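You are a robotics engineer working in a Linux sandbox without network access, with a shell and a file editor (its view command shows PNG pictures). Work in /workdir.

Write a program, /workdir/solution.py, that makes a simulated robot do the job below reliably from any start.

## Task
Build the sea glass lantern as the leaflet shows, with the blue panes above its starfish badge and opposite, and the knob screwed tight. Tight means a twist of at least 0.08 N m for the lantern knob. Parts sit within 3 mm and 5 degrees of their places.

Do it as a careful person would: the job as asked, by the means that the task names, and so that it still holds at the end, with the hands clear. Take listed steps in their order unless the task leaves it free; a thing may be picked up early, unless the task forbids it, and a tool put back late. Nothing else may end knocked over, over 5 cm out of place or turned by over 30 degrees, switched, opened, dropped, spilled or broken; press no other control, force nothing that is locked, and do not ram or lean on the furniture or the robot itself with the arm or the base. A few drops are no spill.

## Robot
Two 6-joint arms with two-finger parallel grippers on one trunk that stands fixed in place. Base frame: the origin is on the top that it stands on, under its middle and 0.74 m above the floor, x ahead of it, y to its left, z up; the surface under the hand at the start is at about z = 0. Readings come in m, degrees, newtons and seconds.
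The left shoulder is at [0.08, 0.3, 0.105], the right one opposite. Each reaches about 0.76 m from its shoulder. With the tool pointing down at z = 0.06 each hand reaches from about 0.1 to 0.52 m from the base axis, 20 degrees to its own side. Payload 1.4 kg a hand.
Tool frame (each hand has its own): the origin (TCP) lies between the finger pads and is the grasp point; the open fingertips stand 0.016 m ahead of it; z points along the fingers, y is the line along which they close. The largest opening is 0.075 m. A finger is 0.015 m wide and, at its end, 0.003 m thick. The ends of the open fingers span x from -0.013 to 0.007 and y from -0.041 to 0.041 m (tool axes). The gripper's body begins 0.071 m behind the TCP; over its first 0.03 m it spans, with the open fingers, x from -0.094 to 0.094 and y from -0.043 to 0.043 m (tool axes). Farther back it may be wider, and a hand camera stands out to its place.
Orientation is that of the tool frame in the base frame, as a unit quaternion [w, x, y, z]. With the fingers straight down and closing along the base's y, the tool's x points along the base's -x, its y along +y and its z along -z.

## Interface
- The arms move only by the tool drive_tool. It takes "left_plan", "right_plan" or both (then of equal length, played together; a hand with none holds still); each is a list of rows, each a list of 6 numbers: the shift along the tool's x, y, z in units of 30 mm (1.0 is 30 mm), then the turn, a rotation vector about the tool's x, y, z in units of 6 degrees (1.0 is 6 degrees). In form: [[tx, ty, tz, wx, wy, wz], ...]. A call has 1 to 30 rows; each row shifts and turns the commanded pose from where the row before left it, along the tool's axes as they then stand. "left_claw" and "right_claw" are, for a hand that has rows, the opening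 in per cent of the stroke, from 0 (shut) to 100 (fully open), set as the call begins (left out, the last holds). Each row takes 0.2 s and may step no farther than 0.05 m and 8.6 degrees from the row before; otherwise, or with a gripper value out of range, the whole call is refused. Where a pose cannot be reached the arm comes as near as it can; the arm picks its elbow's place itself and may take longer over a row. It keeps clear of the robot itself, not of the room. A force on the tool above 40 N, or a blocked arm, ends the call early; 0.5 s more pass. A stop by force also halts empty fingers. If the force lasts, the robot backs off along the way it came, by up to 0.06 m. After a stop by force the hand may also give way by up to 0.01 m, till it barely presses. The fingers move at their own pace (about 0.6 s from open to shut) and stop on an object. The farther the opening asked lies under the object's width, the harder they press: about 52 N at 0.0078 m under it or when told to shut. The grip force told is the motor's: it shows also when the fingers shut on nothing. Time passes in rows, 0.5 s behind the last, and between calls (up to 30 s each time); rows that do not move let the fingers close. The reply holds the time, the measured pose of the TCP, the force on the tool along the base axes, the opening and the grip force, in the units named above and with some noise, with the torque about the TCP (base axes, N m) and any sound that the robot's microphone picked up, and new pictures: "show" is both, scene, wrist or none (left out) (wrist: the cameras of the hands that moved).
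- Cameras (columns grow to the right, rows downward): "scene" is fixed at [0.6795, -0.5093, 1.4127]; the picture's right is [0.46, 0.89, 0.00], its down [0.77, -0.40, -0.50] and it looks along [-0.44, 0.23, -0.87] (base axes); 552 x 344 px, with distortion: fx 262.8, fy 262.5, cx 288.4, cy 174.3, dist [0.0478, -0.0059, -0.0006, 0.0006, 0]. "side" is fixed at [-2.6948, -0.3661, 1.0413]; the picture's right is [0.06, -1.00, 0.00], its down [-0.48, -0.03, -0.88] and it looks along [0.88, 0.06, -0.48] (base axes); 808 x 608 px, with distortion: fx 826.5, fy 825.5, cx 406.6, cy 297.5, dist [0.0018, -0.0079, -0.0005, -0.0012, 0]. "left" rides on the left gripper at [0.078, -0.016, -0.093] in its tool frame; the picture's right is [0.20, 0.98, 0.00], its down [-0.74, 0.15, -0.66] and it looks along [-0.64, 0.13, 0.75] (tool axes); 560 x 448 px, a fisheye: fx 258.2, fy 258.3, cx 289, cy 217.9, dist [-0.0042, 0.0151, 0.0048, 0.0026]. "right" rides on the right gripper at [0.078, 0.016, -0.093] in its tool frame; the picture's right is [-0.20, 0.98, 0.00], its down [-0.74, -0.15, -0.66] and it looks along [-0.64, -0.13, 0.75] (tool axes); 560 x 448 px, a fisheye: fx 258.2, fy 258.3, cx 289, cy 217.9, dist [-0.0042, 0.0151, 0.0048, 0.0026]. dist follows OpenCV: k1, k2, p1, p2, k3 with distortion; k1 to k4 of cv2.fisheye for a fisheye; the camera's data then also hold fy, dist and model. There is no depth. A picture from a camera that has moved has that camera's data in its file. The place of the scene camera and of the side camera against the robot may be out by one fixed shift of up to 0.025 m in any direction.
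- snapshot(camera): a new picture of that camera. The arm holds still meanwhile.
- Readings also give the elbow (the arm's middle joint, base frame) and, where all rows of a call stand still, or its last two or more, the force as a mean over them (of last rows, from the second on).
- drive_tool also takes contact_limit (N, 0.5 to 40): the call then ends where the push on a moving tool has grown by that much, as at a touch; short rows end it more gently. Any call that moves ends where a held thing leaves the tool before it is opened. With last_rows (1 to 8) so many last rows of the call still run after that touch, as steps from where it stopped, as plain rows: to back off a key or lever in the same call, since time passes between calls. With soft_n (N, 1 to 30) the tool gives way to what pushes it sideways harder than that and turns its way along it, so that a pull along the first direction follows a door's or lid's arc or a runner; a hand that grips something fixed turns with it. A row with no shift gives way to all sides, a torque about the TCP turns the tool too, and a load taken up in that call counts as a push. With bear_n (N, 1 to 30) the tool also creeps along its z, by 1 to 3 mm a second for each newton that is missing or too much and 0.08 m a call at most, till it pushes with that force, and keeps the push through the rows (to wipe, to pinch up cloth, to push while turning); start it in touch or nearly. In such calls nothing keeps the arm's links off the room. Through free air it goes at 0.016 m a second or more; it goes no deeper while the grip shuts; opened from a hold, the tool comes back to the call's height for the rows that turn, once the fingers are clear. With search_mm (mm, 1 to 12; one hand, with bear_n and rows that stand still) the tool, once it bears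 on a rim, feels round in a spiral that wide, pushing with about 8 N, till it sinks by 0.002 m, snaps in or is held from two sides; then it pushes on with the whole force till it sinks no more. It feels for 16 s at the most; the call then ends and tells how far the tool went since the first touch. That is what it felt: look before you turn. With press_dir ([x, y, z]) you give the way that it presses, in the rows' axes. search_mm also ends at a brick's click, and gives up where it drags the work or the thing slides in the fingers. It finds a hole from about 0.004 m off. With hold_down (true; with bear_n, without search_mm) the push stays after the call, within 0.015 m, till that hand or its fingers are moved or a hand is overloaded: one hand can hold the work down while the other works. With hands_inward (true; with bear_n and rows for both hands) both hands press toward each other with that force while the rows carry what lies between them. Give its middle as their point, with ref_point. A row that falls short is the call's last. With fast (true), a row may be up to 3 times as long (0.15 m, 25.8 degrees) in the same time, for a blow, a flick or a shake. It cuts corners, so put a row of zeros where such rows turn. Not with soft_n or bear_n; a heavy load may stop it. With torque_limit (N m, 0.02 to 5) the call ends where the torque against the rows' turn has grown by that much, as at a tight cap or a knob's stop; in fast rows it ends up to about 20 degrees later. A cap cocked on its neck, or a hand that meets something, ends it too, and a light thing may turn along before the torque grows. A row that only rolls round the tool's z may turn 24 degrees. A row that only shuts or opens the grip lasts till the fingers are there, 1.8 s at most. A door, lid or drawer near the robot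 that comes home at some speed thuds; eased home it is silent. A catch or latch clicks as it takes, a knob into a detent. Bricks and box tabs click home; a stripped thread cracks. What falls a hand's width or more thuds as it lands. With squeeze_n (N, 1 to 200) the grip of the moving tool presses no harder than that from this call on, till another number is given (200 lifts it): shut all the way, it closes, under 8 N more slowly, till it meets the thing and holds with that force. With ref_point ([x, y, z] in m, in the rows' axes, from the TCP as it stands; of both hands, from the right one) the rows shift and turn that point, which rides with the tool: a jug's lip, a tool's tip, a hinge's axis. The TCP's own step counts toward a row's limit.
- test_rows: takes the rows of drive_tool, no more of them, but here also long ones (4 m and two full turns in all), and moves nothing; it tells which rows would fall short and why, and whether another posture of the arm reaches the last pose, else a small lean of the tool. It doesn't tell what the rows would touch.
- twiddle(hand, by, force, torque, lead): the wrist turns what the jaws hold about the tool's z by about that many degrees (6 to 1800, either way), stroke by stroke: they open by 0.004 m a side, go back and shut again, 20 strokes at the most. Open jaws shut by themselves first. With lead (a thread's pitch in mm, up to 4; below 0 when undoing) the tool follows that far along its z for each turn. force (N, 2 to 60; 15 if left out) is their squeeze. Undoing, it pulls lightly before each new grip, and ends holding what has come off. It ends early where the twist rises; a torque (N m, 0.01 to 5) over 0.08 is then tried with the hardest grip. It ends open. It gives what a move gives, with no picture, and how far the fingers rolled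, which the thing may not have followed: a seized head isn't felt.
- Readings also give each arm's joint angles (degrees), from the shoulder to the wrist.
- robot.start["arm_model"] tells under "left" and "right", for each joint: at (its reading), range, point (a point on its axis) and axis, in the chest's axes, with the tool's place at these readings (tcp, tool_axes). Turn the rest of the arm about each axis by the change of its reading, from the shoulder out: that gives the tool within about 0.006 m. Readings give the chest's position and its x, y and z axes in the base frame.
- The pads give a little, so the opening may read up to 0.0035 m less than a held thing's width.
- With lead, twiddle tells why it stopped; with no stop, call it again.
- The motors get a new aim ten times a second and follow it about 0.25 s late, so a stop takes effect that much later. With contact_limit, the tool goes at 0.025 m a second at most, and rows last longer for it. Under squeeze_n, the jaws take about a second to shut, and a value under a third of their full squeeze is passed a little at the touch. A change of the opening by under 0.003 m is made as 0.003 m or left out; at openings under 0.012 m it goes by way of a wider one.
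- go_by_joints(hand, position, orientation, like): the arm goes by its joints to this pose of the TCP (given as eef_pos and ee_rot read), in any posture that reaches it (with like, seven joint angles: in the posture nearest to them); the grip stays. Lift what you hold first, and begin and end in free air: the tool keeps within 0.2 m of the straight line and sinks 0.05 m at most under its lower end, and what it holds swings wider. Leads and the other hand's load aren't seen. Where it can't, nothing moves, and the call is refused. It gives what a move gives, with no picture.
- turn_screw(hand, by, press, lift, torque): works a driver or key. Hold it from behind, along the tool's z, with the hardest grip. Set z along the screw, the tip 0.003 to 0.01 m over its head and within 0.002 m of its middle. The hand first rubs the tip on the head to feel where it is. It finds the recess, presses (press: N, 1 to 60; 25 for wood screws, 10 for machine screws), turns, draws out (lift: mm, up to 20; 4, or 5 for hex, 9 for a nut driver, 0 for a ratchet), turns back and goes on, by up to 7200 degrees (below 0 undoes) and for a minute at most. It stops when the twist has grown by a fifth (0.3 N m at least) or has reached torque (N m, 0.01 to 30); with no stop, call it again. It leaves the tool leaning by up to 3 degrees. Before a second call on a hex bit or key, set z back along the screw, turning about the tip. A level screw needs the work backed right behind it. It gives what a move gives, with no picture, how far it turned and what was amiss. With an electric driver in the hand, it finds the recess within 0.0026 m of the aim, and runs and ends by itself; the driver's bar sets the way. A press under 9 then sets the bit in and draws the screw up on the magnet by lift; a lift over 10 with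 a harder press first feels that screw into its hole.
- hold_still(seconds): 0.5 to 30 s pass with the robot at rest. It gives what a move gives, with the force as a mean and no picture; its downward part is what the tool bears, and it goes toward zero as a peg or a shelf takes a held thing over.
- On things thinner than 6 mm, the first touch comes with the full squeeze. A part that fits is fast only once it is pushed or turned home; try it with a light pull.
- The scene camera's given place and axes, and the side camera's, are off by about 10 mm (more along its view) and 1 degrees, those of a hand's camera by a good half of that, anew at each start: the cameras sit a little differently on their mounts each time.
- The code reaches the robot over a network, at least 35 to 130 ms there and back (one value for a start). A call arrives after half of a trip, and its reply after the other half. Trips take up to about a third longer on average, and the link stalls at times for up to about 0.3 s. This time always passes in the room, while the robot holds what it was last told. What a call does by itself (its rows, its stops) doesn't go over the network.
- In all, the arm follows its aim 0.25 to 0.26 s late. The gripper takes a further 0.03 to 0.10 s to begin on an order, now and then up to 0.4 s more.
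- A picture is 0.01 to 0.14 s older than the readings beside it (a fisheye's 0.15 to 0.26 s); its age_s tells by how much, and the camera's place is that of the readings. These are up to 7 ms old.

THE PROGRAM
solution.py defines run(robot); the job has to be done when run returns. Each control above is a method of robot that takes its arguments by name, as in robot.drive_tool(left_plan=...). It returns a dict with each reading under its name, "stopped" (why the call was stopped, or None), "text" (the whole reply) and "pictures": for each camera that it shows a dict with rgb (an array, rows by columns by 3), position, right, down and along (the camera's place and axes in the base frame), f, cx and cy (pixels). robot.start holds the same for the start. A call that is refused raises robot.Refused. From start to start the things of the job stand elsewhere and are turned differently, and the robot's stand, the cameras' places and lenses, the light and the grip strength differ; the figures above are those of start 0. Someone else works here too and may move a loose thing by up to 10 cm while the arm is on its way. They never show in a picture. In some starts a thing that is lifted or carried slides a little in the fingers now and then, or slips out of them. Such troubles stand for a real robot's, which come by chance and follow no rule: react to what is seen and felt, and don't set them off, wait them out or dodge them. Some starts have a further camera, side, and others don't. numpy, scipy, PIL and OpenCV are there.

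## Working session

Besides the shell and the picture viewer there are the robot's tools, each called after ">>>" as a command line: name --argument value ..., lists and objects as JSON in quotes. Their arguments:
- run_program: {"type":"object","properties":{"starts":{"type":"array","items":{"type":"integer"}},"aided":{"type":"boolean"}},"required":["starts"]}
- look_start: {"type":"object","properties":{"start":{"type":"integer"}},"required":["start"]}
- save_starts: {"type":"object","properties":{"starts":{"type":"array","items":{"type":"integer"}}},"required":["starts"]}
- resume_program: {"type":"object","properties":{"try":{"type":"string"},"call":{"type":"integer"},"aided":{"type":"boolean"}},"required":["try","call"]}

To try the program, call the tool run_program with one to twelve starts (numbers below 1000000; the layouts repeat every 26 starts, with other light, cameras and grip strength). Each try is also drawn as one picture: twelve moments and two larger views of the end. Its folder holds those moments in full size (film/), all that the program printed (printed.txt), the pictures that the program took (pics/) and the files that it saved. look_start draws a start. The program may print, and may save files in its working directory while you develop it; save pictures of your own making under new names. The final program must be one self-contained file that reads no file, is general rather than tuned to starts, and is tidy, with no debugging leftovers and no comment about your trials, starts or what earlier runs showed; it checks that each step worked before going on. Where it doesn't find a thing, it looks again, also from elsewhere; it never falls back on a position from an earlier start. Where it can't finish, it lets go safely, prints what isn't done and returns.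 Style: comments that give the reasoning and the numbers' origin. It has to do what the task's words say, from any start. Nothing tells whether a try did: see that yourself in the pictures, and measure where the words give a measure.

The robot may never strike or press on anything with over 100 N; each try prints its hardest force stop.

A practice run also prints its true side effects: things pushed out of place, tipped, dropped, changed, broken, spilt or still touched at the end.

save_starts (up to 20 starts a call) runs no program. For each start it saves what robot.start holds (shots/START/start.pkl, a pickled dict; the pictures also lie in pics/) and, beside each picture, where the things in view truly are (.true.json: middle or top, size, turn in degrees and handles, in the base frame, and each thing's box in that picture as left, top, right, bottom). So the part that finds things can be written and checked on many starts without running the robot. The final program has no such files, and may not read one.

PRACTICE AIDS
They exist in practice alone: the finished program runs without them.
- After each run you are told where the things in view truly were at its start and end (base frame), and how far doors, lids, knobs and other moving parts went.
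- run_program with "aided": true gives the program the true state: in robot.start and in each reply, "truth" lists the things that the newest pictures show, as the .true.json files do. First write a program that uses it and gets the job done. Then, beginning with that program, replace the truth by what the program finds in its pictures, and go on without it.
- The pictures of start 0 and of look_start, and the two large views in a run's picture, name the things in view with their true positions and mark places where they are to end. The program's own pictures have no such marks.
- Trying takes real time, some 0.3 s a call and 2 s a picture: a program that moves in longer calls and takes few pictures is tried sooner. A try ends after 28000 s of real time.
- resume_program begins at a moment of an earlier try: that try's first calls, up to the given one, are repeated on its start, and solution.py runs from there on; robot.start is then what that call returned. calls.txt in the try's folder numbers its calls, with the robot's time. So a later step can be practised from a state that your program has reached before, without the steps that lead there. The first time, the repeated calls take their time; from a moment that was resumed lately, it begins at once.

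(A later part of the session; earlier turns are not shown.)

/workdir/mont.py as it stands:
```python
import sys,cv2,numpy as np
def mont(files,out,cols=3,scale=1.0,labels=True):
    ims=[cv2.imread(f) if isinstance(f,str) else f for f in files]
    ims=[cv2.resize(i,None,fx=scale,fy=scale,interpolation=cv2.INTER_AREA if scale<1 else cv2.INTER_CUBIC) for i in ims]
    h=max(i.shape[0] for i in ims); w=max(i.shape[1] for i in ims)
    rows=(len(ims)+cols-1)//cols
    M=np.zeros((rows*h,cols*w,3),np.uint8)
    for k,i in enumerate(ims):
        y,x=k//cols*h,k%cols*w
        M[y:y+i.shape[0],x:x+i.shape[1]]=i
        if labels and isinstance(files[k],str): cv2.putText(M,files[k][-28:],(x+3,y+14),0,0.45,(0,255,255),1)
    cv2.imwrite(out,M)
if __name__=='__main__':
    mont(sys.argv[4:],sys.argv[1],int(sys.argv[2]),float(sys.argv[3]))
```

```bash
cd /workdir; python mont.py v/a.png 2 0.6 runs/029_start157/L060.jpg runs/029_start157/L061.jpg runs/029_start157/L096.jpg runs/029_start157/L057.jpg; sed -n 352,376p runs/029_start157/log.txt | cut -c1-200; cat src/j_plan.py
```

```text
CHECKPOINT 5 call 124
===== post
choose post cost 5.5 tilt 38 height 73 x -4 goal 1 [ 0.   -0.    1.    0.33 -0.18  0.01]
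  #125 t292 rows 0 sync=1 F [-2.  2. -3.] w 42.3/0 dq [ 0.  -0.   0.1 -0.3  0.6  0.5] 
  #126 t296 rows 17 right_c=56.0 F [-6.  1. -2.] w 42.3/0 dq [-0.1 -0.5  0.5  0.2 -0.8 -0.6] 
   L53  board 0.72(1.0) post 0.89(1.8)
  #127 t299 rows 7  F [-5.  1. -1.] w 42.3/0 dq [ 0.1 -0.2 -0.2  0.9  0.5  0.5] 
   L54  board 0.78(1.7) post 0.96(1.6)
  #128 t301 rows 7  F [-7.  2. -1.] w 42.3/0 dq [ 0.1 -0.2  0.1  0.5  0.3  0.6] 
grip miss [-0.79 -0.77 -0.45]
  #129 t303 rows 6 right_c=0 squeeze=200 F [-7.  2. -0.] w 17.4/53 dq [ 0.1  0.1 -0.6  0.7  0.4  0.4] 
  #130 t304 rows 7  F [-8.  1. -2.] w 17.4/54 dq [ 0.2 -0.3  0.7 -0.9  0.3  0.2] 
   L55  board 0.87(1.6) post 0.93(1.8)
in hand [-0.44 -0.44 -0.9  -0.33  0.15  0.07] opening 0.0174
  #131 t305 rows 0 sync=1 F [-7.  2. -2.] w 17.4/53 dq [ 0.1 -0.3  0.4 -0.6  0.3  0.2] 
  #132 t310 rows 21  F [-0. -1. -1.] w 0.0/36 dq [ -8.9   2.8 -13.   15.5  12.4  16.9] heard: thud | stopped in row 14 (right hand): the held thing left the tool; the commanded pose is now the measure
  #133 t311 rows 0 sync=1 F [-0. -0. -0.] w 0.0/36 dq [-0.1  0.  -0.  -0.  -0.   0. ] 
  #134 t312 rows 0 hold=1 F [-1. -0. -1.] w 0.0/36 dq [-0.1 -0.  -0.   0.  -0.   0. ] 
TROUBLE the post slipped out of the fingers
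  #135 t314 rows 2 right_c=56.0 F [-0.  0. -0.] w 41.8/0 dq [-0.1  0.  -0.  -0.   0.   0. ] 
  #136 t316 rows 7  F [ 0.  1. -2.] w 41.8/0 dq [ 0.1  0.   0.3 -0.6  0.5  0.5] 
  #137 t316 rows 0 sync=1 F [ 1.  1. -2.] w 41.8/0 dq [ 0.   0.   0.3 -0.6  0.5  0.5] 
  #138 t318 rows 7  F [-2. -1. -2.] w 41.8/0 dq [ 0.1 -0.3  0.1 -0.5 -0.4 -0.5] 
   L56  base 0.94 leafl 0.93 roof 0.89 frame 1.00 board 0.92 board 0.70(1.7) post 0.78(1.7) post 0.77 post 0.87 candl 0.89 knob 0.99 holde 0.87
  #139 t319 rows 0 sync=1 F [1. 1. 2.] w 41.8/0 dq [ 0.1 -0.3  0.1 -0.5 -0.3 -0.5] 


# ----------------------------------------------------------------------------------------------
# Planning. The arm does not keep clear of the room by itself.
# ----------------------------------------------------------------------------------------------

def thin(points, cell):
    return points[np.unique(np.floor(points / cell), axis=0, return_index=True)[1]]


@lru_cache(None)
def hand_probe(opening):
    """Balls (x, y, z, radius) in the tool's axes that cover the hand; coarser far from the tips."""
    shape = hand_shape(opening)
    points = np.vstack([shape.corners, shape.points, shape.skin[0]])
    zones = ((-20, 20, 5, 0), (-62.5, -20, 11, 2), (-200, -62.5, 20, 7))
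    balls = []
    for low, high, cell, radius in zones:
        own = thin(points[(points[:, 2] >= low * MM) & (points[:, 2] < high * MM)], cell * MM)
        balls.append(np.c_[own, np.full(len(own), radius * MM)])
    # The camera is a cube of 36 mm on a bracket, and looks toward the fingers.
    cube = np.array(np.meshgrid(*[(-12, 0, 12)] * 3)).reshape(3, -1).T
    cube = apply(spin(11.5) @ spin(-41, EY), cube) + (86, 18, -102)
    camera = np.vstack([np.c_[cube, np.full(len(cube), 11)], (55, 10, -100, 22), (25, 5, -92, 20)])
    return np.vstack(balls + [camera * MM])


class Planner:
    def __init__(self, world, start):
        self.world, self.chain, self.tool = world, world.chain, world.tool
        # Room is left for corrections, and the elbow stays off its stretch (at 14 degrees).
        self.limits = self.chain.limits + (2.5, -2.5)
        self.limits[2, 0] = 24
        self.limits[4] = 15, 165
        # The mast between the arms has a round foot, and leans back.
        mast = Shape()
        mast.drum((53, 0), (53, 50), (35, 110))
        mast.solid([(x - 0.27 * (z - 100), y, z) for x in (-25, 25) for y in (-25, 25) for z in (100, 700)])
        other = Shape()
        other.block((-115, 115), (-65, 65), (-260, 25))
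        # The arm's own foot is a plate with the first motor on it, and the shoulder above that.
        foot = Shape()
        foot.solid([(40 * x, y * wide, z) for x, y in CORNERS for wide, z in ((100, 0), (100, 20), (40, 70))])
        foot.drum((55, 60), (55, 150))
        self.fixed = [(mast.finish(), shift(-0.015)), (other.finish(), reading_pose(start, "left")),
                      (foot.finish(), shift(*self.chain.points[0, :2]))]
        random = np.random.default_rng(0)
        self.resorts = self.solve(np.array([
            self.stance(*random.uniform((-60, 0.18, 0.17, 10, -30), (90, 0.42, 0.33, 60, 30)))
            for _ in range(300)]))
        self.resorts = self.resorts[0][self.resorts[1]]

    def stance(self, azimuth, reach, height, tilt, roll):
        """A tool pose about the arm's first axis, with the fingers leaning outward by tilt."""
        return shift(*self.chain.points[0, :2]) @ spin(azimuth) @ shift(reach, 0, height) \
            @ spin(180 - tilt, EY) @ spin(roll)

    def solve(self, targets, guess=None, leeway=0.0):
        """The joint readings that put the true tool at each pose, and which poses it reaches."""
        if guess is None:
            guess = np.tile([0.0, 25, 80, 50, 90, 0], (len(targets), 1))
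            away = apply(targets, (-0.044, 0, -0.17)) - self.chain.points[0]
            guess[:, 0] = np.arctan2(away[:, 1], away[:, 0]) / DEG
        q, reached = self.chain.solve(targets, guess, self.tool.mount, self.limits + (-8, 8))
        q = q - self.tool.bend(q - self.tool.bend(q))
        return q, reached & (self.spare(q) > -leeway)

    def nearest(self, target, q):
        """The joint readings near q for a pose; at a joint's limit the tool leans instead."""
        low, high = (self.limits + (-2, 2)).T
        weights = np.repeat([1, 0.02], 3)
        for _ in range(3):
            T, J = self.chain.jacobian(q + self.tool.bend(q), self.tool.mount)
            miss = np.r_[target[:3, 3] - T[:3, 3], rotvec(target[:3, :3] @ T[:3, :3].T)]
            q = q + lsq_linear(J * weights[:, None] / MM, miss * weights / MM, (low - q, high - q), "bvls").x
        return q

    def lever(self, q, spot):
        """Where a spot of the tool is, and how it moves for each degree of the three large joints."""
        T, J = self.chain.jacobian(q + self.tool.bend(q), self.tool.mount)
        return apply(T, spot), J[:3, :3] + np.cross(J[3:, :3].T, T[:3, :3] @ spot).T

    def raised(self, q, spot, height):
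        """The joint angles that lift a spot of the tool with the wrist left as it is, by a height
        or as far as the elbow allows."""
        goal = self.lever(q, spot)[0]
        for _ in range(8):
            goal = goal + height / 8 * EZ
            point, J = self.lever(q, spot)
            higher = q + np.r_[np.linalg.solve(J, goal - point), 0, 0, 0]
            if higher[2] < self.limits[2, 0] - 4:
                break
            q = higher
        return q

    def spare(self, q):
        """How far the joints are from their limits, in degrees."""
        return np.minimum(q - self.limits[:, 0], self.limits[:, 1] - q).min(-1)

    def obstacles(self, ignore=()):
        return self.fixed + [(thing.shape, thing.pose()) for thing in self.world.things
                             if thing.parent is not self.world.hand and thing not in ignore]

    def clearance(self, q, opening, obstacles, load=None):
        """For each row of q, how far the arm stays from the table and the obstacles, up to
        30 mm. The load is a shape with its pose in the hand."""
        T, joints, _ = self.chain.links(q + self.tool.bend(q), self.tool.mount)
        balls = hand_probe(round(opening / MM))
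        if load is not None:
            points = apply(load[1], load[0].cloud)
            balls = np.vstack([balls, np.c_[points, np.zeros(len(points))]])
        # The wrist's two motors and the forearm.
        links = [joints[:, 4]] + [joints[:, 3] + s * (joints[:, 2] - joints[:, 3])
                                  for s in np.linspace(0, 1, 6)]
        points = np.concatenate([apply(T, balls[:, :3]), np.stack(links, 1)], 1).astype(np.float32)
        radii = np.r_[balls[:, 3], [0.05] * len(links)].astype(np.float32)
        lows = points[..., 2] - radii
        room = np.minimum(lows.min(1), 30 * MM)
        # The hand may meet its own upper arm, which the robot keeps some 60 mm clear.
        own, upper = points[:, :len(balls)] - joints[:, None, 1], joints[:, 2] - joints[:, 1]
        share = np.clip(own @ upper[..., None] / (upper ** 2).sum(1)[:, None, None], 0, 1)
        apart = np.linalg.norm(own - share * upper[:, None], axis=2) - balls[:, 3]
        room = np.minimum(room, apart.min(1) - 60 * MM)
        for shape, place in obstacles:
            corners = apply(place, shape.corners)
            rows, columns = np.nonzero(lows < corners[:, 2].max() + 30 * MM)
            own = apply(inv(place).astype(np.float32), points[rows, columns])
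            box = np.maximum(shape.low - own, own - shape.high).max(1) - radii[columns]
            near = box < room[rows]
            if near.any():
                gap = np.maximum(shape.distance(own[near]) - radii[columns[near]], box[near])
                np.minimum.at(room, rows[near], gap)
        return room

    def vantages(self, thing, opening, load=None):
        """Two postures from which the camera has a thing's place in sight, from different sides.
        That place lies ahead of the hand, where the fingers hide nothing."""
        middle = apply(thing.pose(), thing.shape.middle)
        back = 70 * MM + thing.shape.radius
        poses = np.array([shift(*middle) @ spin(azimuth) @ spin(180 - tilt, EY) @ shift(-0.02, 0, -far)
                          for azimuth in range(0, 360, 20) for tilt in (0, 15, 30, 45, 60)
                          for far in (back, back + 0.05)])
        q, reached = self.solve(poses)
        q = q[reached]
        q = q[self.clearance(q, opening, self.obstacles(), load) > 20 * MM]
        if not len(q):
            return []
        eyes = (self.tool.pose_at(q) @ self.world.camera.local)[:, :3, 3]
        points = apply(thing.pose(), thing.shape.cloud[::len(thing.shape.cloud) // 40 + 1])
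        others = [(shape, inv(T)) for shape, T in self.obstacles([thing, *self.world.riders(thing)])]
        hidden = [np.any([shape.hides(apply(T, eye), apply(T, points), -2 * MM) for shape, T in others], 0)
                  for eye in eyes]
        rays = middle - eyes
        worth = (1.05 - np.mean(hidden, -1)) / np.linalg.norm(rays, axis=1) * (1 - unit(rays)[:, 2])
        first = worth.argmax()
        apart = np.linalg.norm(unit(rays) - unit(rays[first]), axis=1)
        return [q[first], q[(worth * np.minimum(apart, 0.6)).argmax()]]

    def line(self, a, b, degrees=2.0):
        return np.linspace(a, b, int(np.abs(b - a).max() / degrees) + 2)

    def path(self, start, goal, opening, load=None, margin=15 * MM):
        """Joint angles to go through, along straight lines in joint space; None if none is free.
        Near its ends a way needs only as much room as the ends have themselves."""
        obstacles = self.obstacles()
        ends = np.array([start, goal])
        tips = self.tool.pose_at(ends)[:, :3, 3]
        at_ends = self.clearance(ends, opening, obstacles, load)

        def free(a, b):
            way = self.line(a, b)
            far = np.linalg.norm(self.tool.pose_at(way)[:, None, :3, 3] - tips, axis=2)
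            need = np.minimum((at_ends - 0.5 * MM + 0.1 * far).min(1), margin)
            return all((self.clearance(way[part], opening, obstacles, load) >= need[part]).all()
                       for part in (slice(2, None, 4), slice(None)) if len(way[part]))

        if free(start, goal):
            return [goal]
        # Otherwise by way of poses above the ends, or of the resorts high over the table.
        above = np.array([shift(z=up) @ T @ spin(lean, EY) @ shift(z=-back)
                          for T in self.tool.pose_at(ends) for up in (0.02, 0.05, 0.09, 0.14)
                          for lean in (0, -15, -30) for back in (0, 0.04)])
        above, reached = self.solve(above)
        nodes = np.vstack([above[reached], self.resorts])
        nodes = nodes[self.clearance(nodes, opening, obstacles, load) > 0.6 * margin]
        nodes = np.vstack([ends, nodes])
        weights = np.array([1, 1, 1, 0.7, 0.6, 0.4])
        lengths = np.linalg.norm((nodes[:, None] - nodes) * weights, axis=2) + 8
        lengths[0, 1] = lengths[1, 0] = 0
        passed = set()
        for _ in range(250):
            before = dijkstra(lengths, indices=0, return_predecessors=True)[1]
            if before[1] < 0:
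                break
            route = [1]
            while route[0]:
                route.insert(0, before[route[0]])
            for a, b in zip(route, route[1:]):
                if (a, b) not in passed and not free(nodes[a], nodes[b]):
                    lengths[a, b] = lengths[b, a] = 0
                    break
                passed.add((a, b))
            else:
                return list(nodes[route[1:]])
        return None
```

View /workdir/v/a.png

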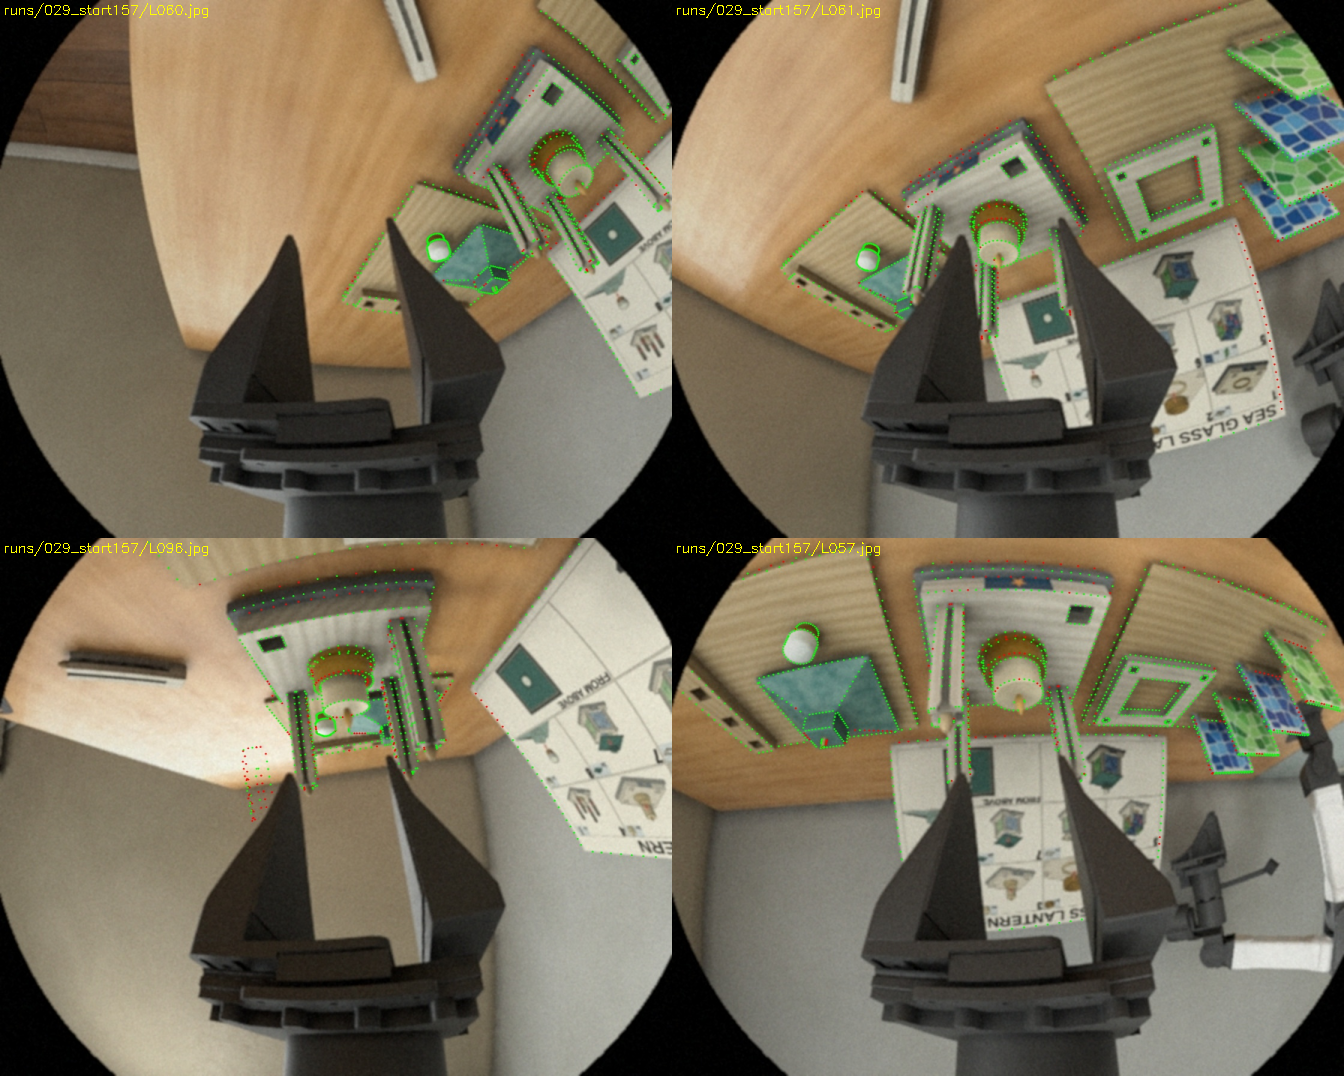

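```bash
cd /workdir; cat src/m_grip.py src/n_move.py
```

```text
# ----------------------------------------------------------------------------------------------
# Ways to hold each part, places to put it, and the choice among them.
# ----------------------------------------------------------------------------------------------

def grip(tilt, lowest, across=0.0):
    """The hand in a part's axes: closing along y round y = across, leaning by tilt, with the
    fingers' lowest point at a height (mm)."""
    T = spin(180 - tilt, EY)
    tips = apply(T, MM * np.array([(7, 0, 16), (-13, 0, 16)]))
    return shift(-apply(T, (0, 0, 6 * MM))[0], across * MM, lowest * MM - tips[:, 2].min()) @ T


def turning_grips(height, most=165):
    """Grips for a part that is not upright: the fingers' ends close on its axis, at a height."""
    return [(shift(z=height * MM) @ spin(180 - tilt, EY) @ shift(2 * MM, 0, -10 * MM), 1)
            for tilt in range(-most, most + 1, 15)]


class Handling:
    """grips: (hand in the part's axes, cost); `turning` ones serve only to lay it down anew.
    width: of the part between the pads; gap: how much wider they open; squeeze (N); lift: how far
    it must go straight up to be free; play: how exactly it must meet its seat."""

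    def __init__(self, shape, grips, turning, width, gap, squeeze, lift, play):
        balls = hand_probe(round(width) + 4)
        rows = [(T, cost, k < len(grips)) for k, (T, cost) in enumerate(grips + turning)
                if (shape.distance(apply(T, balls[:, :3])) > balls[:, 3] / 2).all()]
        self.grips, self.costs, self.final = map(np.array, zip(*rows))
        self.width, self.open, self.squeeze = width * MM, (width + gap) * MM, squeeze
        self.lift, self.play = lift * MM, play * MM


HOLDER = Handling(holder_shape(), [(grip(tilt, low), abs(tilt) / 10 + (low - 8) / 2)
                                   for tilt in range(-30, 41, 10) for low in (8, 12)],
                  turning_grips(11), width=50, gap=18, squeeze=25, lift=15, play=0.6)
CANDLE = Handling(candle_shape(), [(grip(tilt, 23), abs(tilt) / 10) for tilt in range(-50, 61, 10)],
                  turning_grips(24), width=38, gap=26, squeeze=20, lift=15, play=0.7)
# The arm cannot hold the hand upright at the height of the posts' tops, so it leans.
POST = Handling(post_shape(), [(grip(tilt, low), tilt / 25 + low / 15)
                               for tilt in range(30, 72, 2) for low in (96, 86, 76, 66, 56)]
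                + [(T, 12) for T, _ in turning_grips(75, 60)],
                turning_grips(60, 120), width=18, gap=24, squeeze=200, lift=24, play=0.5)
PANE = Handling(pane_shape("glass"), [(grip(tilt, low), abs(tilt) / 30 + (70 - low) / 30)
                                      for tilt in range(-50, 66, 5) for low in range(70, 39, -5)],
                [], width=4, gap=18, squeeze=40, lift=22, play=0.7)
FRAME = Handling(frame_shape(), [(grip(tilt, 1.5, PITCH * side), abs(tilt) / 15)
                                 for tilt in range(-30, 46, 5) for side in (-1, 1)],
                 [], width=24, gap=20, squeeze=50, lift=15, play=0.7)
ROOF = Handling(roof_shape(), [(grip(tilt, 36), abs(tilt) / 15) for tilt in range(-30, 56, 5)],
                [], width=35.8, gap=26, squeeze=40, lift=15, play=0.7)
KNOB = Handling(knob_shape(), [(grip(tilt, 9), abs(tilt - 35) / 15) for tilt in range(20, 66, 5)],
                turning_grips(19), width=27.5, gap=26, squeeze=20, lift=15, play=0.6)


class Seat:
    """A part's pose in a frame (a thing; None: the table). In mm above that: entry, where it meets
    what guides it; clear, where it can touch nothing; drop, from where it may be left to fall."""

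    def __init__(self, frame, local, entry=0.0, clear=0.0, drop=0.0):
        self.frame, self.local = frame, local
        self.entry, self.clear, self.drop = entry * MM, max(entry, clear) * MM, drop * MM

    def origin(self):
        return np.eye(4) if self.frame is None else self.frame.pose()

    def pose(self, x=0.0, y=0.0, z=0.0):
        return self.origin() @ shift(x, y, z) @ self.local

    def miss(self, thing, spot=(0, 0, 0)):
        """How far off a spot of a thing is, along the frame's axes."""
        return apply(inv(self.origin()) @ thing.pose(), spot) - apply(self.local, spot)

    def skew(self, thing):
        """By how many degrees a thing is turned out of the seat, as far as that shows."""
        R, period = (inv(self.pose()) @ thing.pose())[:3, :3], thing.shape.period
        return max(angle_between(R[:, 2], EZ), abs(wrap(heading(R[:, 0]), period)) if period else 0)

    def holds(self, thing):
        """Within the task's 3 mm and 5 degrees. It cannot truly lie too deep, but a rounded rim
        makes it seem so."""
        miss = self.miss(thing, thing.shape.middle)
        miss[2] *= 1 if miss[2] > 0 else 0.3
        return np.linalg.norm(miss) < 2.8 * MM and self.skew(thing) < 5


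def turns_of(shape):
    return np.array([spin(a) for a in np.arange(0, 360, shape.period or 15)])


def rate_grips(planner, thing, T, handling, grips, leeway, rise, more=0.0, drop=0.0):
    """The cost of each (turn, grip) for a part at pose T that also has to be carried straight up
    by `rise`, and by some `more` where it may lean; and the height, up to `drop`, at which the
    hand would let go. The leeway is in degrees at a joint's limit, and half as many mm."""
    hands = (T @ turns_of(thing.shape)[:, None] @ grips).reshape(-1, 4, 4)
    obstacles = planner.obstacles([thing])
    cost, let_go = np.full(len(hands), np.inf), np.zeros(len(hands))
    # The fingers have to point downward and close about level.
    left = np.flatnonzero((hands[:, 2, 2] < -0.2) & (np.abs(hands[:, 2, 1]) < 0.45))
    top, room, cramped = np.zeros((len(hands), 6)), np.zeros(len(hands)), np.zeros(len(hands))
    if len(left):
        top[left], reached = planner.solve(shift(z=rise) @ hands[left], None, leeway)
        # Near its stretch the elbow opens by a degree for each millimetre.
        left = left[reached & (top[left, 2] > planner.limits[2, 0] - leeway + more / MM)]
        room[left] = planner.clearance(top[left], handling.width, obstacles)
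        left = left[room[left] > (1 - leeway / 2) * MM]
    if len(left):       # the open hand should be able to come and go along its fingers
        q, reached = planner.solve(shift(z=drop + 10 * MM) @ hands[left] @ shift(z=-30 * MM), top[left])
        cramped[left] = ~reached | (planner.clearance(q, handling.open, obstacles) < 3 * MM)
    for height in np.arange(0, drop + MM, 10 * MM):
        if not len(left):
            break
        q, reached = planner.solve(shift(z=height) @ hands[left], top[left], leeway)
        gap = np.min([room[left]] + [planner.clearance(q, opening, obstacles)
                                     for opening in (handling.width, handling.open)], 0)
        spare = np.minimum(planner.spare(q), planner.spare(top[left]))
        # With the elbow bent less than 55 degrees the arm overshoots small steps by millimetres.
        own = 0.06 * np.maximum(10 - spare, 0) ** 2 + 0.06 * np.maximum(11 - gap / MM, 0) ** 2 \
            + 0.008 * np.maximum(55 - top[left, 2], 0) ** 2 + 0.15 * height / MM + 0.002 * np.abs(q[:, 4:] - (90, 0)).sum(1) \
            + 15 * np.abs(hands[left, 2, 1]) + 8 * cramped[left]
        better = reached & (gap > (1 - leeway / 2) * MM) & (own < cost[left])
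        cost[left[better]], let_go[left[better]] = own[better], height
        left = left[~(reached & (gap > 4 * MM))]
    return cost.reshape(-1, len(grips)), let_go.reshape(-1, len(grips))


def rate_seat(planner, thing, seat, handling, grips, leeway=0.0):
    return rate_grips(planner, thing, seat.pose(), handling, grips, leeway,
                      seat.entry + 2 * MM, seat.clear - seat.entry + 2 * MM, seat.drop)


# ----------------------------------------------------------------------------------------------
# Picking up and putting in. Nothing is forced: the soft wrist would let a pushed part turn in the
# pads, so each part is lined up by sight, and its progress downward tells whether it goes in.
# ----------------------------------------------------------------------------------------------

# Where a part is tried if it does not go in, in steps of 2.5 times its play.
PROBES = np.array([(0, 0), (0, 0), (1, 0), (-1, 0), (0, 1), (0, -1), (1, 1), (-1, -1), (1, -1), (-1, 1)])


class Mover:
    def __init__(self, world, arm):
        self.world, self.arm, self.planner = world, arm, arm.planner

    def aside(self, hand, opening):
        """The roomiest straight way for the open hand, from this pose out into free air: poses
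        7.5 mm apart, the last one's joint angles, and the least room on the way."""
        planner, best, choice = self.planner, -np.inf, None
        obstacles = planner.obstacles()
        back, distances = -hand[:3, 2], 7.5 * MM * np.arange(1, 15)
        for k, way in enumerate((back, unit(back + EZ), EZ, unit(back + unit(back * (1, 1, 0))))):
            poses = np.array([shift(*way * distance) @ hand for distance in distances])
            q, reached = planner.solve(poses)
            room = np.where(reached, planner.clearance(q, opening, obstacles), -1)
            least = np.minimum.accumulate(room)
            worth = np.minimum(least, 5 * MM) + 0.3 * np.minimum(room, 20 * MM) \
                - 0.02 * np.abs(distances - 45 * MM) - 0.2 * MM * k
            end = 3 + worth[3:].argmax()
            if worth[end] > best:
                best, choice = worth[end], (poses[:end + 1], q[end], least[end])
        return choice

    def confirm(self, thing, least):
        self.arm.look(*self.world.carriers(thing) or [thing])      # a rack moves with its board
        if thing.fit.seen > 8 and thing.fit.match < least:
            raise Trouble(f"the {thing.name} is not where it was")

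    def centre(self, hand):
        """Makes up for what friction has left of a move to this pose of the hand."""
        pads = apply(self.world.tool.pose(), 6 * MM * EZ)
        miss = apply(hand, 6 * MM * EZ) - pads
        debug("grip miss", miss / MM)
        if np.linalg.norm(miss) > 8 * MM:
            raise Trouble("something is in the hand's way")
        if np.abs(miss).max() > 1.5 * MM:
            self.arm.nudge(pads, miss, rest=1)

    def reach(self, thing, handling, hold, least=0.75):
        """Brings the open fingers round a thing, with two looks on the way."""
        arm = self.arm
        arm.travel(self.aside(thing.pose() @ hold, handling.open)[1], handling.open, rest=3, show="wrist")
        self.confirm(thing, least)
        way, _, room = self.aside(thing.pose() @ hold, handling.open)
        if room < 0:
            raise Trouble(f"no room for the fingers at the {thing.name}")
        arm.slide(way[2], rest=3, show="wrist")
        self.confirm(thing, least)
        arm.slide(thing.pose() @ hold, 6 * MM, rest=2)
        self.centre(thing.pose() @ hold)

    def clasp(self, thing, handling, squeeze):
        self.arm.shut(squeeze)
        # The pads give, so the opening reads up to 3.5 mm under the width.
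        if not max(handling.width - 5 * MM, handling.width / 2) < self.arm.opening < handling.width + 3 * MM:
            raise Trouble(f"the fingers did not close on the {thing.name}")

    def pick(self, thing, handling, hold, lift, least):
        arm, world = self.arm, self.world
        self.reach(thing, handling, hold, least)
        self.clasp(thing, handling, handling.squeeze)
        world.jostle(thing.parent)
        thing.hand_over(world.hand)
        arm.held, arm.grasp = thing, arm.opening
        thing.loosen(in_pads(thing, (0.6, 2, 0.6), (2, 0.5, 2)))
        try:
            arm.slide(shift(z=lift) @ world.tool.pose(), 6 * MM, rest=3, show="wrist", touching=True)
        except Trouble:     # it may still be in its rack, which must not be dragged along
            arm.held = None
            thing.hand_over(None)
            raise
        # Once free, it lies midway between the pads, and flat faces lie flush with them.
        askew = 0.3 if thing.shape.period else 50
        thing.confine(world.hand, inv(hold), in_pads(thing, (50, 0.2, 50), (askew, 50, askew)))
        arm.look()
        debug("in hand", to_twist(hold @ thing.local) / np.repeat([MM, DEG], 3), "opening", arm.opening)

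    def hold(self, thing):
        """The hand in the axes of the thing that it holds."""
        return inv(self.world.hand.local @ thing.local)

    def over(self, thing, seat, offset, height):
        """The joint angles that hold the thing this far above where it is clear of its seat. The
        wrist stands as it must at the entry, so only the large joints are left to move."""
        hold = self.hold(thing)
        hand = seat.pose(*offset, seat.entry) @ hold
        q, reached = self.planner.solve(hand[None], leeway=5)
        if not reached[0]:
            raise Trouble(f"the arm cannot hold the {thing.name} over its place")
        return self.planner.raised(self.planner.nearest(hand, q[0]), inv(hold)[:3, 3],
                                   seat.clear - seat.entry + height)

    def arrive(self, thing, handling, seat):
        """Carries the thing to above its seat, and returns the height at which to let go. The arm
        ends a long move up to 8 mm off. A slide in the fingers calls for a new plan."""
        for _ in range(3):
            cost, let_go = rate_seat(self.planner, thing, seat, handling, self.hold(thing)[None], 4)
            if not np.isfinite(cost.min()):
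                raise Trouble(f"the {thing.name} cannot be put in as it is held")
            seat.local, hold = seat.local @ turns_of(thing.shape)[cost.argmin()], self.hold(thing)
            self.arm.travel(self.over(thing, seat, (0, 0), 20 * MM), rest=3, show="wrist")
            self.arm.look(*self.world.carriers(seat.frame))
            debug_miss("arrive", thing, seat)
            if np.abs(to_twist(inv(hold) @ self.hold(thing)) / np.repeat([MM, DEG], 3)).max() < 4:
                break
        group = [] if seat.frame is None else [seat.frame, *self.world.riders(seat.frame)]
        seen = np.array([member.fit.seen for member in group])
        if seen.sum() > 20 and seen @ [member.fit.match for member in group] < 0.55 * seen.sum():
            raise Trouble(f"the {seat.frame.name} is not where it was")
        return let_go[cost.argmin(), 0]

    def nudge_to(self, thing, seat, spot):
        """Nudges the held thing toward a spot above its seat; returns what is left."""
        foot = thing.pose()[:3, 3]
        self.arm.nudge(foot, seat.pose(*spot)[:3, 3] - foot)
        debug_miss("nudge %.0f" % (spot[2] / MM), thing, seat)
        return seat.miss(thing) - spot

    def line_up(self, thing, handling, seat, offset):
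        """Brings the held thing to 2 mm over the entry; False if something is in its way."""
        self.arm.follow([self.over(thing, seat, offset, 7 * MM)], 4 * MM, rest=3, show="wrist",
                        touching=True)
        self.arm.look(*self.world.carriers(seat.frame))
        debug_miss("hover", thing, seat)
        for height in sorted({seat.clear, seat.entry}, reverse=True):
            for count in range(4):
                miss = self.nudge_to(thing, seat, np.r_[offset, height + 2 * MM])
                if np.abs(miss[:2]).max() < handling.play and miss[2] < 1.2 * MM:
                    break
                if count and miss[2] > 2.5 * MM:
                    return False
        return True

    def lower(self, thing, seat, offset, let_go):
        """Lowers the lined-up thing to the height at which to let go; False if it sticks."""
        for depth in (2 * MM, 6 * MM):
            if depth < seat.entry + 1 * MM:
                miss = self.nudge_to(thing, seat, np.r_[offset, seat.entry - depth])
                if miss[2] > 3 * MM or np.hypot(*miss[:2]) > 4 * MM:
                    return False
        # A long way has a check half way down. At the end the thing is aimed 1 mm too deep.
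        way = seat.entry - let_go
        for height in [seat.entry - 25 * MM] * int(way > 40 * MM) + [let_go - 1 * MM]:
            self.arm.slide(seat.pose(z=height) @ self.hold(thing), 4 * MM, rest=3, show="wrist",
                           touching=True)
            self.world.jostle(seat.frame)
            self.arm.look()
            debug_miss("down %.0f" % (height / MM), thing, seat)
            miss = seat.miss(thing)
            if miss[2] - height > np.clip(way / 2, 4 * MM, 10 * MM) + 1 * MM \
                    or seat.entry and (np.hypot(*miss[:2]) > 5 * MM or seat.skew(thing) > 5):
                return False
        return True

    def draw_out(self, thing, seat):
        self.world.jostle(seat.frame)
        if seat.miss(thing)[2] < seat.clear - 8 * MM:
            self.arm.slide(seat.pose(z=seat.clear + 2 * MM) @ self.hold(thing), 5 * MM, touching=True)

    def put(self, thing, handling, seat, trials=6, goes_in=None):
        """Puts the held thing into its seat, and draws the hand back."""
        let_go = self.arrive(thing, handling, seat)
        try:
            for offset in 2.5 * handling.play * PROBES[:trials]:
                debug("TRIAL", offset / MM)
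                if self.line_up(thing, handling, seat, offset) \
                        and (goes_in or self.lower)(thing, seat, offset, let_go):
                    break
                self.draw_out(thing, seat)
            else:
                raise Trouble(f"the {thing.name} does not go in")
        except Trouble:
            if self.arm.held:
                self.draw_out(thing, seat)
                self.arm.follow([self.over(thing, seat, (0, 0), 15 * MM)], 4 * MM, touching=True)
            raise
        self.arm.open(handling.open)
        if seat.entry:
            thing.put(seat.frame, seat.local, slack(thing, 0.8, 0.8))
        else:
            thing.hand_over(seat.frame)
            thing.loosen(slack(thing, 2, 2))
        self.withdraw()
        self.world.jostle(seat.frame)
        self.arm.look(thing)
        debug_miss("left", thing, seat)

    def withdraw(self):
        self.arm.slide(self.aside(self.world.tool.pose(), self.arm.opening)[0][-1], rest=3, show="wrist")
```

```bash
cd /workdir; cat src/o_job.py
```

```text
# ----------------------------------------------------------------------------------------------
# The job, in the leaflet's order.
# ----------------------------------------------------------------------------------------------

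DETOUR = 25         # what it costs to lay a part down and grip it anew
TRIES = 8           # for each step
TWIST = 0.11        # N m: the 0.08 asked for, and the noise of the torque reading


class Job:
    def __init__(self, robot):
        self.world = World(robot.start)
        self.planner = Planner(self.world, robot.start)
        self.arm = Arm(robot, self.world, self.planner)
        self.mover = Mover(self.world, self.arm)
        self.kit = None
        self.random = np.random.default_rng(0)
        self.todo, self.fitted = [], []

    # Choosing grips, and places to lay a part down.

    def free_spots(self, thing):
        """The two roomiest level places within easy reach, between the arm's foot and the kit."""
        world, foot = self.world, self.world.chain.points[0]
        x, y = np.meshgrid(*[np.arange(-0.4, 0.4, 0.015)] * 2)
        spots = np.c_[x.ravel(), y.ravel(), 0 * x.ravel()] + foot * (1, 1, 0)
        known = ConvexHull(np.vstack([foot] + [apply(top.pose(), top.shape.corners)
                                               for top, _, _ in world.floors])[:, :2]).equations
        spots = spots[(spots[:, :2] @ known[:, :2].T + known[:, 2]).max(1) < -20 * MM]
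        spots[:, 2] = world.floor(spots)
        radius = thing.shape.radius
        steps = np.ptp([world.floor(spots + (radius + 10 * MM) * rot(EZ * a * DEG)[:, 0])
                        for a in range(0, 360, 30)] + [spots[:, 2]], axis=0)
        spots = spots[(steps == 0) & (spots[:, 2] <= BOARD * MM)]
        room = np.min([shape.distance(apply(inv(T), spots + (0, 0, 0.06)))
                       for shape, T in self.planner.fixed], 0) - 0.04
        for other in set(world.things) - {thing}:
            points = apply(other.pose(), other.shape.cloud)
            points = thin(points[points[:, 2] > (BOARD + 4) * MM, :2], 10 * MM)
            room = np.minimum(room, np.linalg.norm(spots[:, None, :2] - points, axis=2).min(1))
        reach = np.linalg.norm((spots - foot)[:, :2], axis=1)
        worth = np.minimum(room - radius, 0.07) - 0.4 * np.abs(reach - 0.29)
        worth[room < radius + 15 * MM] = -np.inf
        chosen = []
        while len(chosen) < 2 and np.isfinite(worth).any():
            chosen.append(spots[worth.argmax()])
            worth[np.linalg.norm(spots - chosen[-1], axis=1) < 0.08] = -np.inf
        return chosen

    def rests(self, thing, handling, unsteady=False):
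        """Where a part can be laid down: in its empty racks, or on free spots. Low over the table
        the hand turns a part by 80 degrees at most, so a round one may have to be let go unsteady,
        at 20 or 110 degrees, from where it tips upright or onto its side."""
        rests, shape = [], thing.shape
        tilts = {POST: (90,), PANE: ()}.get(handling, shape.tilts[:2])
        if unsteady:
            tilts = () if shape.period else (20, 110) + shape.tilts[2:]
        elif handling in (POST, PANE):
            name, seats, depth = ("post", POST_SEATS, 16) if handling is POST else ("pane", PANE_SEATS, 14)
            rests = [Seat(self.kit.racks[name], local, depth) for local in seats]
            others = [other for other in self.world.things if other is not thing and other.shape.loose]
            rests = [rest for rest in rests
                     if all(np.linalg.norm(rest.miss(other)) > 25 * MM for other in others)]
        poses = [shape.resting(yaw, tilt) for tilt in tilts
                 for yaw in range(0, 360 if tilt % 180 else max(shape.period, 1), 30)]
        return rests + [Seat(None, shift(*spot) @ T) for spot in self.free_spots(thing) for T in poses]

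    def choose(self, thing, handling, seat, failures):
        """The grip to take, how far to lift, and where to go then: to the seat, or to a rest from
        which there is a grip for the seat. After failures the costs are mixed up, so that the same
        is not tried again, and the margins are smaller."""
        planner, grips, leeway = self.planner, handling.grips, min(failures, 3)

        def rate(goal):
            return rate_seat(planner, thing, goal, handling, grips, leeway)[0].min(0)

        if not thing.shape.period:      # a round part's y axis is taken level
            thing.turn(spin(heading(thing.pose()[2, :2])))
        miss, lift = seat.miss(thing), handling.lift
        if np.hypot(*miss[:2]) < 20 * MM:       # it is stuck on the way into its seat
            lift = max(lift, seat.clear + 4 * MM - miss[2])
        start = rate_grips(planner, thing, thing.pose(), handling, grips, leeway, lift)[0]
        end = np.where(handling.final, rate(seat), np.inf)
        costs = handling.costs + 2 * failures * self.random.random(len(grips))
        stops, goals, turns = [start.min(0), end], [None, seat], turns_of(thing.shape)
        # Rests are weighed if the direct way is dear, and unsteady ones if there is no other.
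        reserves = [(2 * DETOUR, False), (10 * DETOUR, True)]
        for _ in range(40):
            stops[0] = start.min(0)
            legs = np.array(stops)[:, None] + stops + costs
            length, after = dijkstra(legs.min(2) + DETOUR, indices=1, return_predecessors=True)
            if reserves and length[0] > reserves[0][0]:
                goals += self.rests(thing, handling, reserves.pop(0)[1])
                stops += map(rate, goals[len(stops):])
                continue
            if not np.isfinite(length[0]):
                break
            k = legs[0, after[0]].argmin()
            turn = start[:, k].argmin()
            room = self.mover.aside(thing.pose() @ turns[turn] @ grips[k], handling.open)[2]
            if room > (1 - leeway / 3) * MM:
                debug("choose", thing.name, "cost %.1f" % (length[0] - DETOUR), "tilt %.0f" % (angle_between(grips[k][:3, 2], -EZ) * np.sign(grips[k][0, 2])), "height %.0f x %.0f" % (grips[k][2, 3] / MM, grips[k][0, 3] / MM), "goal", after[0], goals[after[0]].pose()[:3, 2:].T.ravel().round(2))
                thing.turn(turns[turn])
                return grips[k], lift, goals[after[0]]
            start[turn, k] = np.inf
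        raise Trouble(f"the hand finds no way to take the {thing.name} to its place")

    def park(self, thing, handling):
        """Lays the held part down where that is easiest."""
        hold = self.mover.hold(thing)[None]
        rests = self.rests(thing, handling)
        costs = [rate_seat(self.planner, thing, rest, handling, hold, 2)[0].min() for rest in rests]
        for k in np.argsort(costs)[:3]:
            with suppress(Trouble):
                self.mover.put(thing, handling, rests[k])
            if not self.arm.held:
                return
        raise Trouble(f"no place to lay the {thing.name} down")

    # Fitting one part.

    def seated(self, thing, seat):
        """Whether the last picture shows the part in its seat."""
        return thing in self.world.things and not self.arm.held \
            and thing.fit.seen > 8 and thing.fit.match > 0.7 and seat.holds(thing)

    def release(self, handling):
        self.arm.open(max(handling.open, self.arm.opening))
        with suppress(Trouble):
            self.mover.withdraw()

    def recover(self, thing, handling, seat, regrip):
        """Looks for where things are now. A part that is still held gets one more try as it is."""
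        arm, kit = self.arm, self.kit
        if not arm.held:
            self.release(handling)
        kit.refind(kit.base)
        if arm.held and regrip:
            self.park(thing, handling)
        if not arm.held:
            if thing.parent in kit.racks.values():
                kit.refind(thing.parent)
            kit.refind(thing, [seat.pose()])

    def bring(self, thing, handling, seat, failures):
        """Takes a part to its seat, laying it down on the way as often as its grips need."""
        for _ in range(5):
            goal = seat
            if not self.arm.held:
                hold, lift, goal = self.choose(thing, handling, seat, failures)
                self.mover.pick(thing, handling, hold, lift, 0.6 if failures else 0.75)
            self.mover.put(thing, handling, goal, 6 + 2 * failures,
                           self.catches if goal.frame is self.kit.roof else None)
            if goal is seat:
                break
            self.kit.refind(thing)
        # A pane can wedge a centimetre short of home, which shows only from the side.
        if handling is PANE or not self.seated(thing, seat):
            self.kit.inspect(thing)
            debug_miss("inspected", thing, seat)
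        if not self.seated(thing, seat):
            raise Trouble("it does not sit in its place")

    def fit(self, thing, handling, seat):
        debug("=====", thing.name)
        for count in range(TRIES):
            try:
                if count:
                    self.recover(thing, handling, seat, count % 2 == 0)
                elif thing.shape.radius < SMALL:
                    self.kit.refind(thing)      # how a small part lies shows only from near by
                if not self.seated(thing, seat):
                    self.bring(thing, handling, seat, count)
                thing.hand_over(seat.frame)
                return
            except Trouble as trouble:
                debug("TROUBLE", trouble)
                reason = trouble
        raise Trouble(f"{thing.name}: {reason}")

    # The knob.

    def knob_height(self):
        """Looks, and tells how far the knob is over the roof's cap."""
        knob, roof = self.kit.knob, self.kit.roof
        roof.loosen(slack(roof, (1, 1, 0.3), (0.3, 0.3, 1)))        # its play in the frame
        self.world.jostle(roof)
        self.arm.look(roof)
        return (inv(roof.pose()) @ knob.pose())[2, 3] - CAP * MM

    def catches(self, knob, seat, offset, _):
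        """Sets the knob on the stud. If the thread has caught, a light pull lifts the roof too."""
        mover, roof = self.mover, self.kit.roof
        mover.nudge_to(knob, seat, np.r_[offset, -0.5 * MM])
        debug("landed", self.knob_height() / MM)
        resting, before = roof.local, seat.pose(z=-0.5 * MM)
        mover.nudge_to(knob, seat, np.r_[offset, 6 * MM])
        roof.loosen(slack(roof, (0.5, 0.5, 3), 1.5))
        height = self.knob_height()
        debug("pulled", height / MM, "roof", (roof.local[2, 3] - resting[2, 3]) / MM)
        roof.put(self.kit.base, resting, slack(roof, 0.5, 0.3))
        if height > 10 * MM:
            return False
        self.arm.nudge(knob.pose()[:3, 3], (before - knob.pose())[:3, 3])
        return True

    def sweep(self):
        """The grip and the headings for a stroke round the knob, of up to 105 degrees. The less the
        hand leans, the less the soft wrist has to bear."""
        knob, planner = self.kit.knob, self.planner
        headings, strokes = np.arange(180, -180, -5), []
        for tilt in (30, 35, 40, 45):
            hands = np.array([shift(*knob.pose()[:3, 3]) @ spin(a) @ grip(tilt, 9) for a in headings])
            q, reached = planner.solve(hands, leeway=-1)
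            reached &= planner.clearance(q, 45 * MM, planner.obstacles([knob])) > 2 * MM
            for first, last in np.flatnonzero(np.diff(np.r_[0, reached, 0])).reshape(-1, 2):
                count = min(last - first, 22)
                strokes.append((count - 0.4 * tilt, tilt, headings[(first + last - count) // 2:][:count]))
        _, tilt, headings = max(strokes, key=lambda stroke: stroke[0], default=(0, 0, []))
        if len(headings) < 7:
            raise Trouble("the arm has no room to turn the knob")
        debug("sweep", headings[0], headings[-1], tilt)
        return grip(tilt, 9), headings

    def screw(self):
        """The hand cannot stand upright over the lantern, so it swings round the knob, leaning,
        stroke by stroke. The thread has 6 turns of 1 mm. Once the knob is tight the pads slip on
        it, at 0.007 N m for each newton of squeeze, which spares the thread. They would soon walk
        off it, so the twist is read every 35 degrees."""
        arm, mover, base, knob = self.arm, self.mover, self.kit.base, self.kit.knob
        hold, headings = self.sweep()
        legs = np.array_split(np.arange(1, len(headings)), (len(headings) + 5) // 7)

        def hands():
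            """Swinging round the base's axis draws the loose roof toward the middle."""
            axis = apply(base.pose(), (inv(base.pose()) @ knob.pose())[2, 3] * EZ)
            return np.array([shift(*axis) @ spin(a) @ hold for a in headings])

        middle = len(headings) // 2
        knob.turn(spin(headings[middle] - heading(knob.pose()[:3, 0])))
        mover.reach(knob, KNOB, hold)
        arm.follow(self.planner.solve(hands())[0][middle::-1], rest=2, touching=True)
        # The reading holds the joints' friction too, some 0.07 N m, which free strokes show.
        free, tight, turned, height = [[0.07] for _ in legs], 0, 0, self.knob_height()
        while tight < 2:
            if turned > 10 * 360:
                raise Trouble("the knob does not come tight")
            mover.centre(hands()[0])
            mover.clasp(knob, KNOB, 30 if turned < 7.5 * 360 else 45)
            route = self.planner.solve(hands())[0]
            for leg, readings in zip(legs, free):
                # A push of 1.5 N keeps the roof down.
                arm.follow([q + arm.strain(q, -1.5 * EZ) for q in route[leg]], rest=2, touching=True)
                turned += 5 * len(leg)
                torque = arm.reply["right_torque"][2]
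                debug("leg", leg[0], "torque", torque, "over %.2f" % (torque - np.median(readings)))
                if height < 3.5 * MM and torque - np.median(readings) > TWIST:
                    tight += 1
                    break
                tight = 0
                readings.append(torque)
            arm.follow(route[leg[-1] - 1::-1], rest=2, touching=True, wait=2, right_claw=arm.claw(42 * MM))
            arm.anchor()
            knob.loosen(slack(knob, 0.5, 0.5))
            height = self.knob_height()
            debug("stroke", turned, "torque", torque, "height %.1f" % (height / MM), "match %.2f" % knob.fit.match, "roof", self.kit.roof.local[:2, 3] / MM)
        arm.follow(route[1:middle], touching=True)

    def tighten(self):
        for count in range(3):
            try:
                if count:
                    self.release(KNOB)
                    self.kit.refind(self.kit.base)
                self.screw()
                return self.release(KNOB)
            except Trouble as trouble:
                debug("TROUBLE", trouble)
                reason = trouble
        self.release(KNOB)
        raise reason

    # The whole.

    def steps(self):
        """Each seat, with the like parts that can go there and their handling. Far seats come
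        before near ones, which would be in the arm's way. The heights are those measured on the
        built lantern."""
        kit, base, foot = self.kit, self.kit.base, self.world.chain.points[0]

        def outward(items):
            return sorted(items, key=lambda item: np.linalg.norm((item.pose()[:3, 3] - foot)[:2]))

        steps = [([kit.holder], HOLDER, Seat(base, shift(z=DECK * MM), entry=6)),
                 ([kit.candle], CANDLE, Seat(kit.holder, shift(z=3 * MM), entry=19))]
        sockets = [Seat(base, shift(x * PITCH * MM, y * PITCH * MM, 14.6 * MM), entry=17.4)
                   for x, y in CORNERS]
        posts = outward(kit.posts)[::-1]
        steps += [(posts, POST, seat) for seat in outward(sockets)[::-1]]
        # A pane has to pass between the posts' pins before it meets their grooves.
        for colour, turns in (("blue", (0, 180)), ("green", (90, 270))):
            slots = [Seat(base, spin(turn) @ shift(0, -PITCH * MM, DECK * MM), entry=95, clear=105, drop=50)
                     for turn in turns]
            panes = outward(pane for pane in kit.panes if colour in pane.name)
            steps += [(panes, PANE, seat) for seat in outward(slots)[::-1]]
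        return steps + [([kit.frame], FRAME, Seat(base, shift(z=127 * MM), entry=10)),
                        ([kit.roof], ROOF, Seat(base, shift(z=129 * MM), entry=8)),
                        ([kit.knob], KNOB, Seat(kit.roof, shift(z=(CAP + 7.5) * MM), entry=2.5))]

    def handiest(self, parts, handling, seat):
        """The first of some like parts that the hand has a way for."""
        for thing in parts[:-1]:
            with suppress(Trouble):
                self.choose(thing, handling, seat, 0)
                return thing
        return parts[-1]

    def build(self):
        if not self.kit:
            self.kit = Kit(self.world, self.arm)
            self.todo = self.steps()
        while self.todo:
            parts, handling, seat = self.todo[0]
            thing = self.handiest(parts, handling, seat)
            self.fit(thing, handling, seat)
            parts.remove(thing)
            self.fitted.append((thing, self.todo.pop(0)[2]))
            debug_save(self, str(13 - len(self.todo)))
        self.tighten()

    def astray(self):
        """The parts under the knob that a last look from two sides finds out of place."""
        self.kit.inspect(self.kit.base)
        debug("last look", *["%s %.0f %.2f %.1f %.1f;" % (t.name.split()[-1], t.fit.seen, t.fit.match, np.linalg.norm(s.miss(t, t.shape.middle)) / MM, s.skew(t)) for t, s in self.fitted])
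        return [thing.name for thing, seat in self.fitted[:-1]
                if not seat.holds(thing) or thing.fit.seen > 15 and thing.fit.match < 0.4]

    def leave(self):
        """Lays down what is still held, and takes the hand well clear of the lantern."""
        arm, thing = self.arm, self.arm.held
        if thing:
            handling = self.todo[0][1]
            with suppress(Trouble):
                self.park(thing, handling)
            if arm.held:        # then straight down, till it bears on something
                height = apply(thing.pose(), thing.shape.corners)[:, 2].min()
                with suppress(Trouble):
                    arm.slide(shift(z=-height) @ self.world.tool.pose(), 5 * MM, contact_limit=8)
                thing.hand_over(None)
                self.release(handling)
        if self.kit:
            self.kit.survey(SURVEY[:1])


def run(robot):
    job = Job(robot)
    try:
        job.build()
        debug("DONE")
        for name in job.astray():
            print(f"Not done: the {name} no longer sits in its place")
    except Exception as trouble:        # whatever it is, the hand must not be left gripping
        debug("GAVE UP", trouble, "" if isinstance(trouble, Trouble) else __import__("traceback").format_exc())
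        counts = Counter(parts[0].name for parts, _, _ in job.todo)
        left = [f"fit {count} x {name}" for name, count in counts.items()] if job.kit else ["fit the parts"]
        print(f"Stopped: {trouble}. Not done:", ", ".join(left + ["tighten the knob"]))
    with suppress(Trouble):
        job.leave()
```

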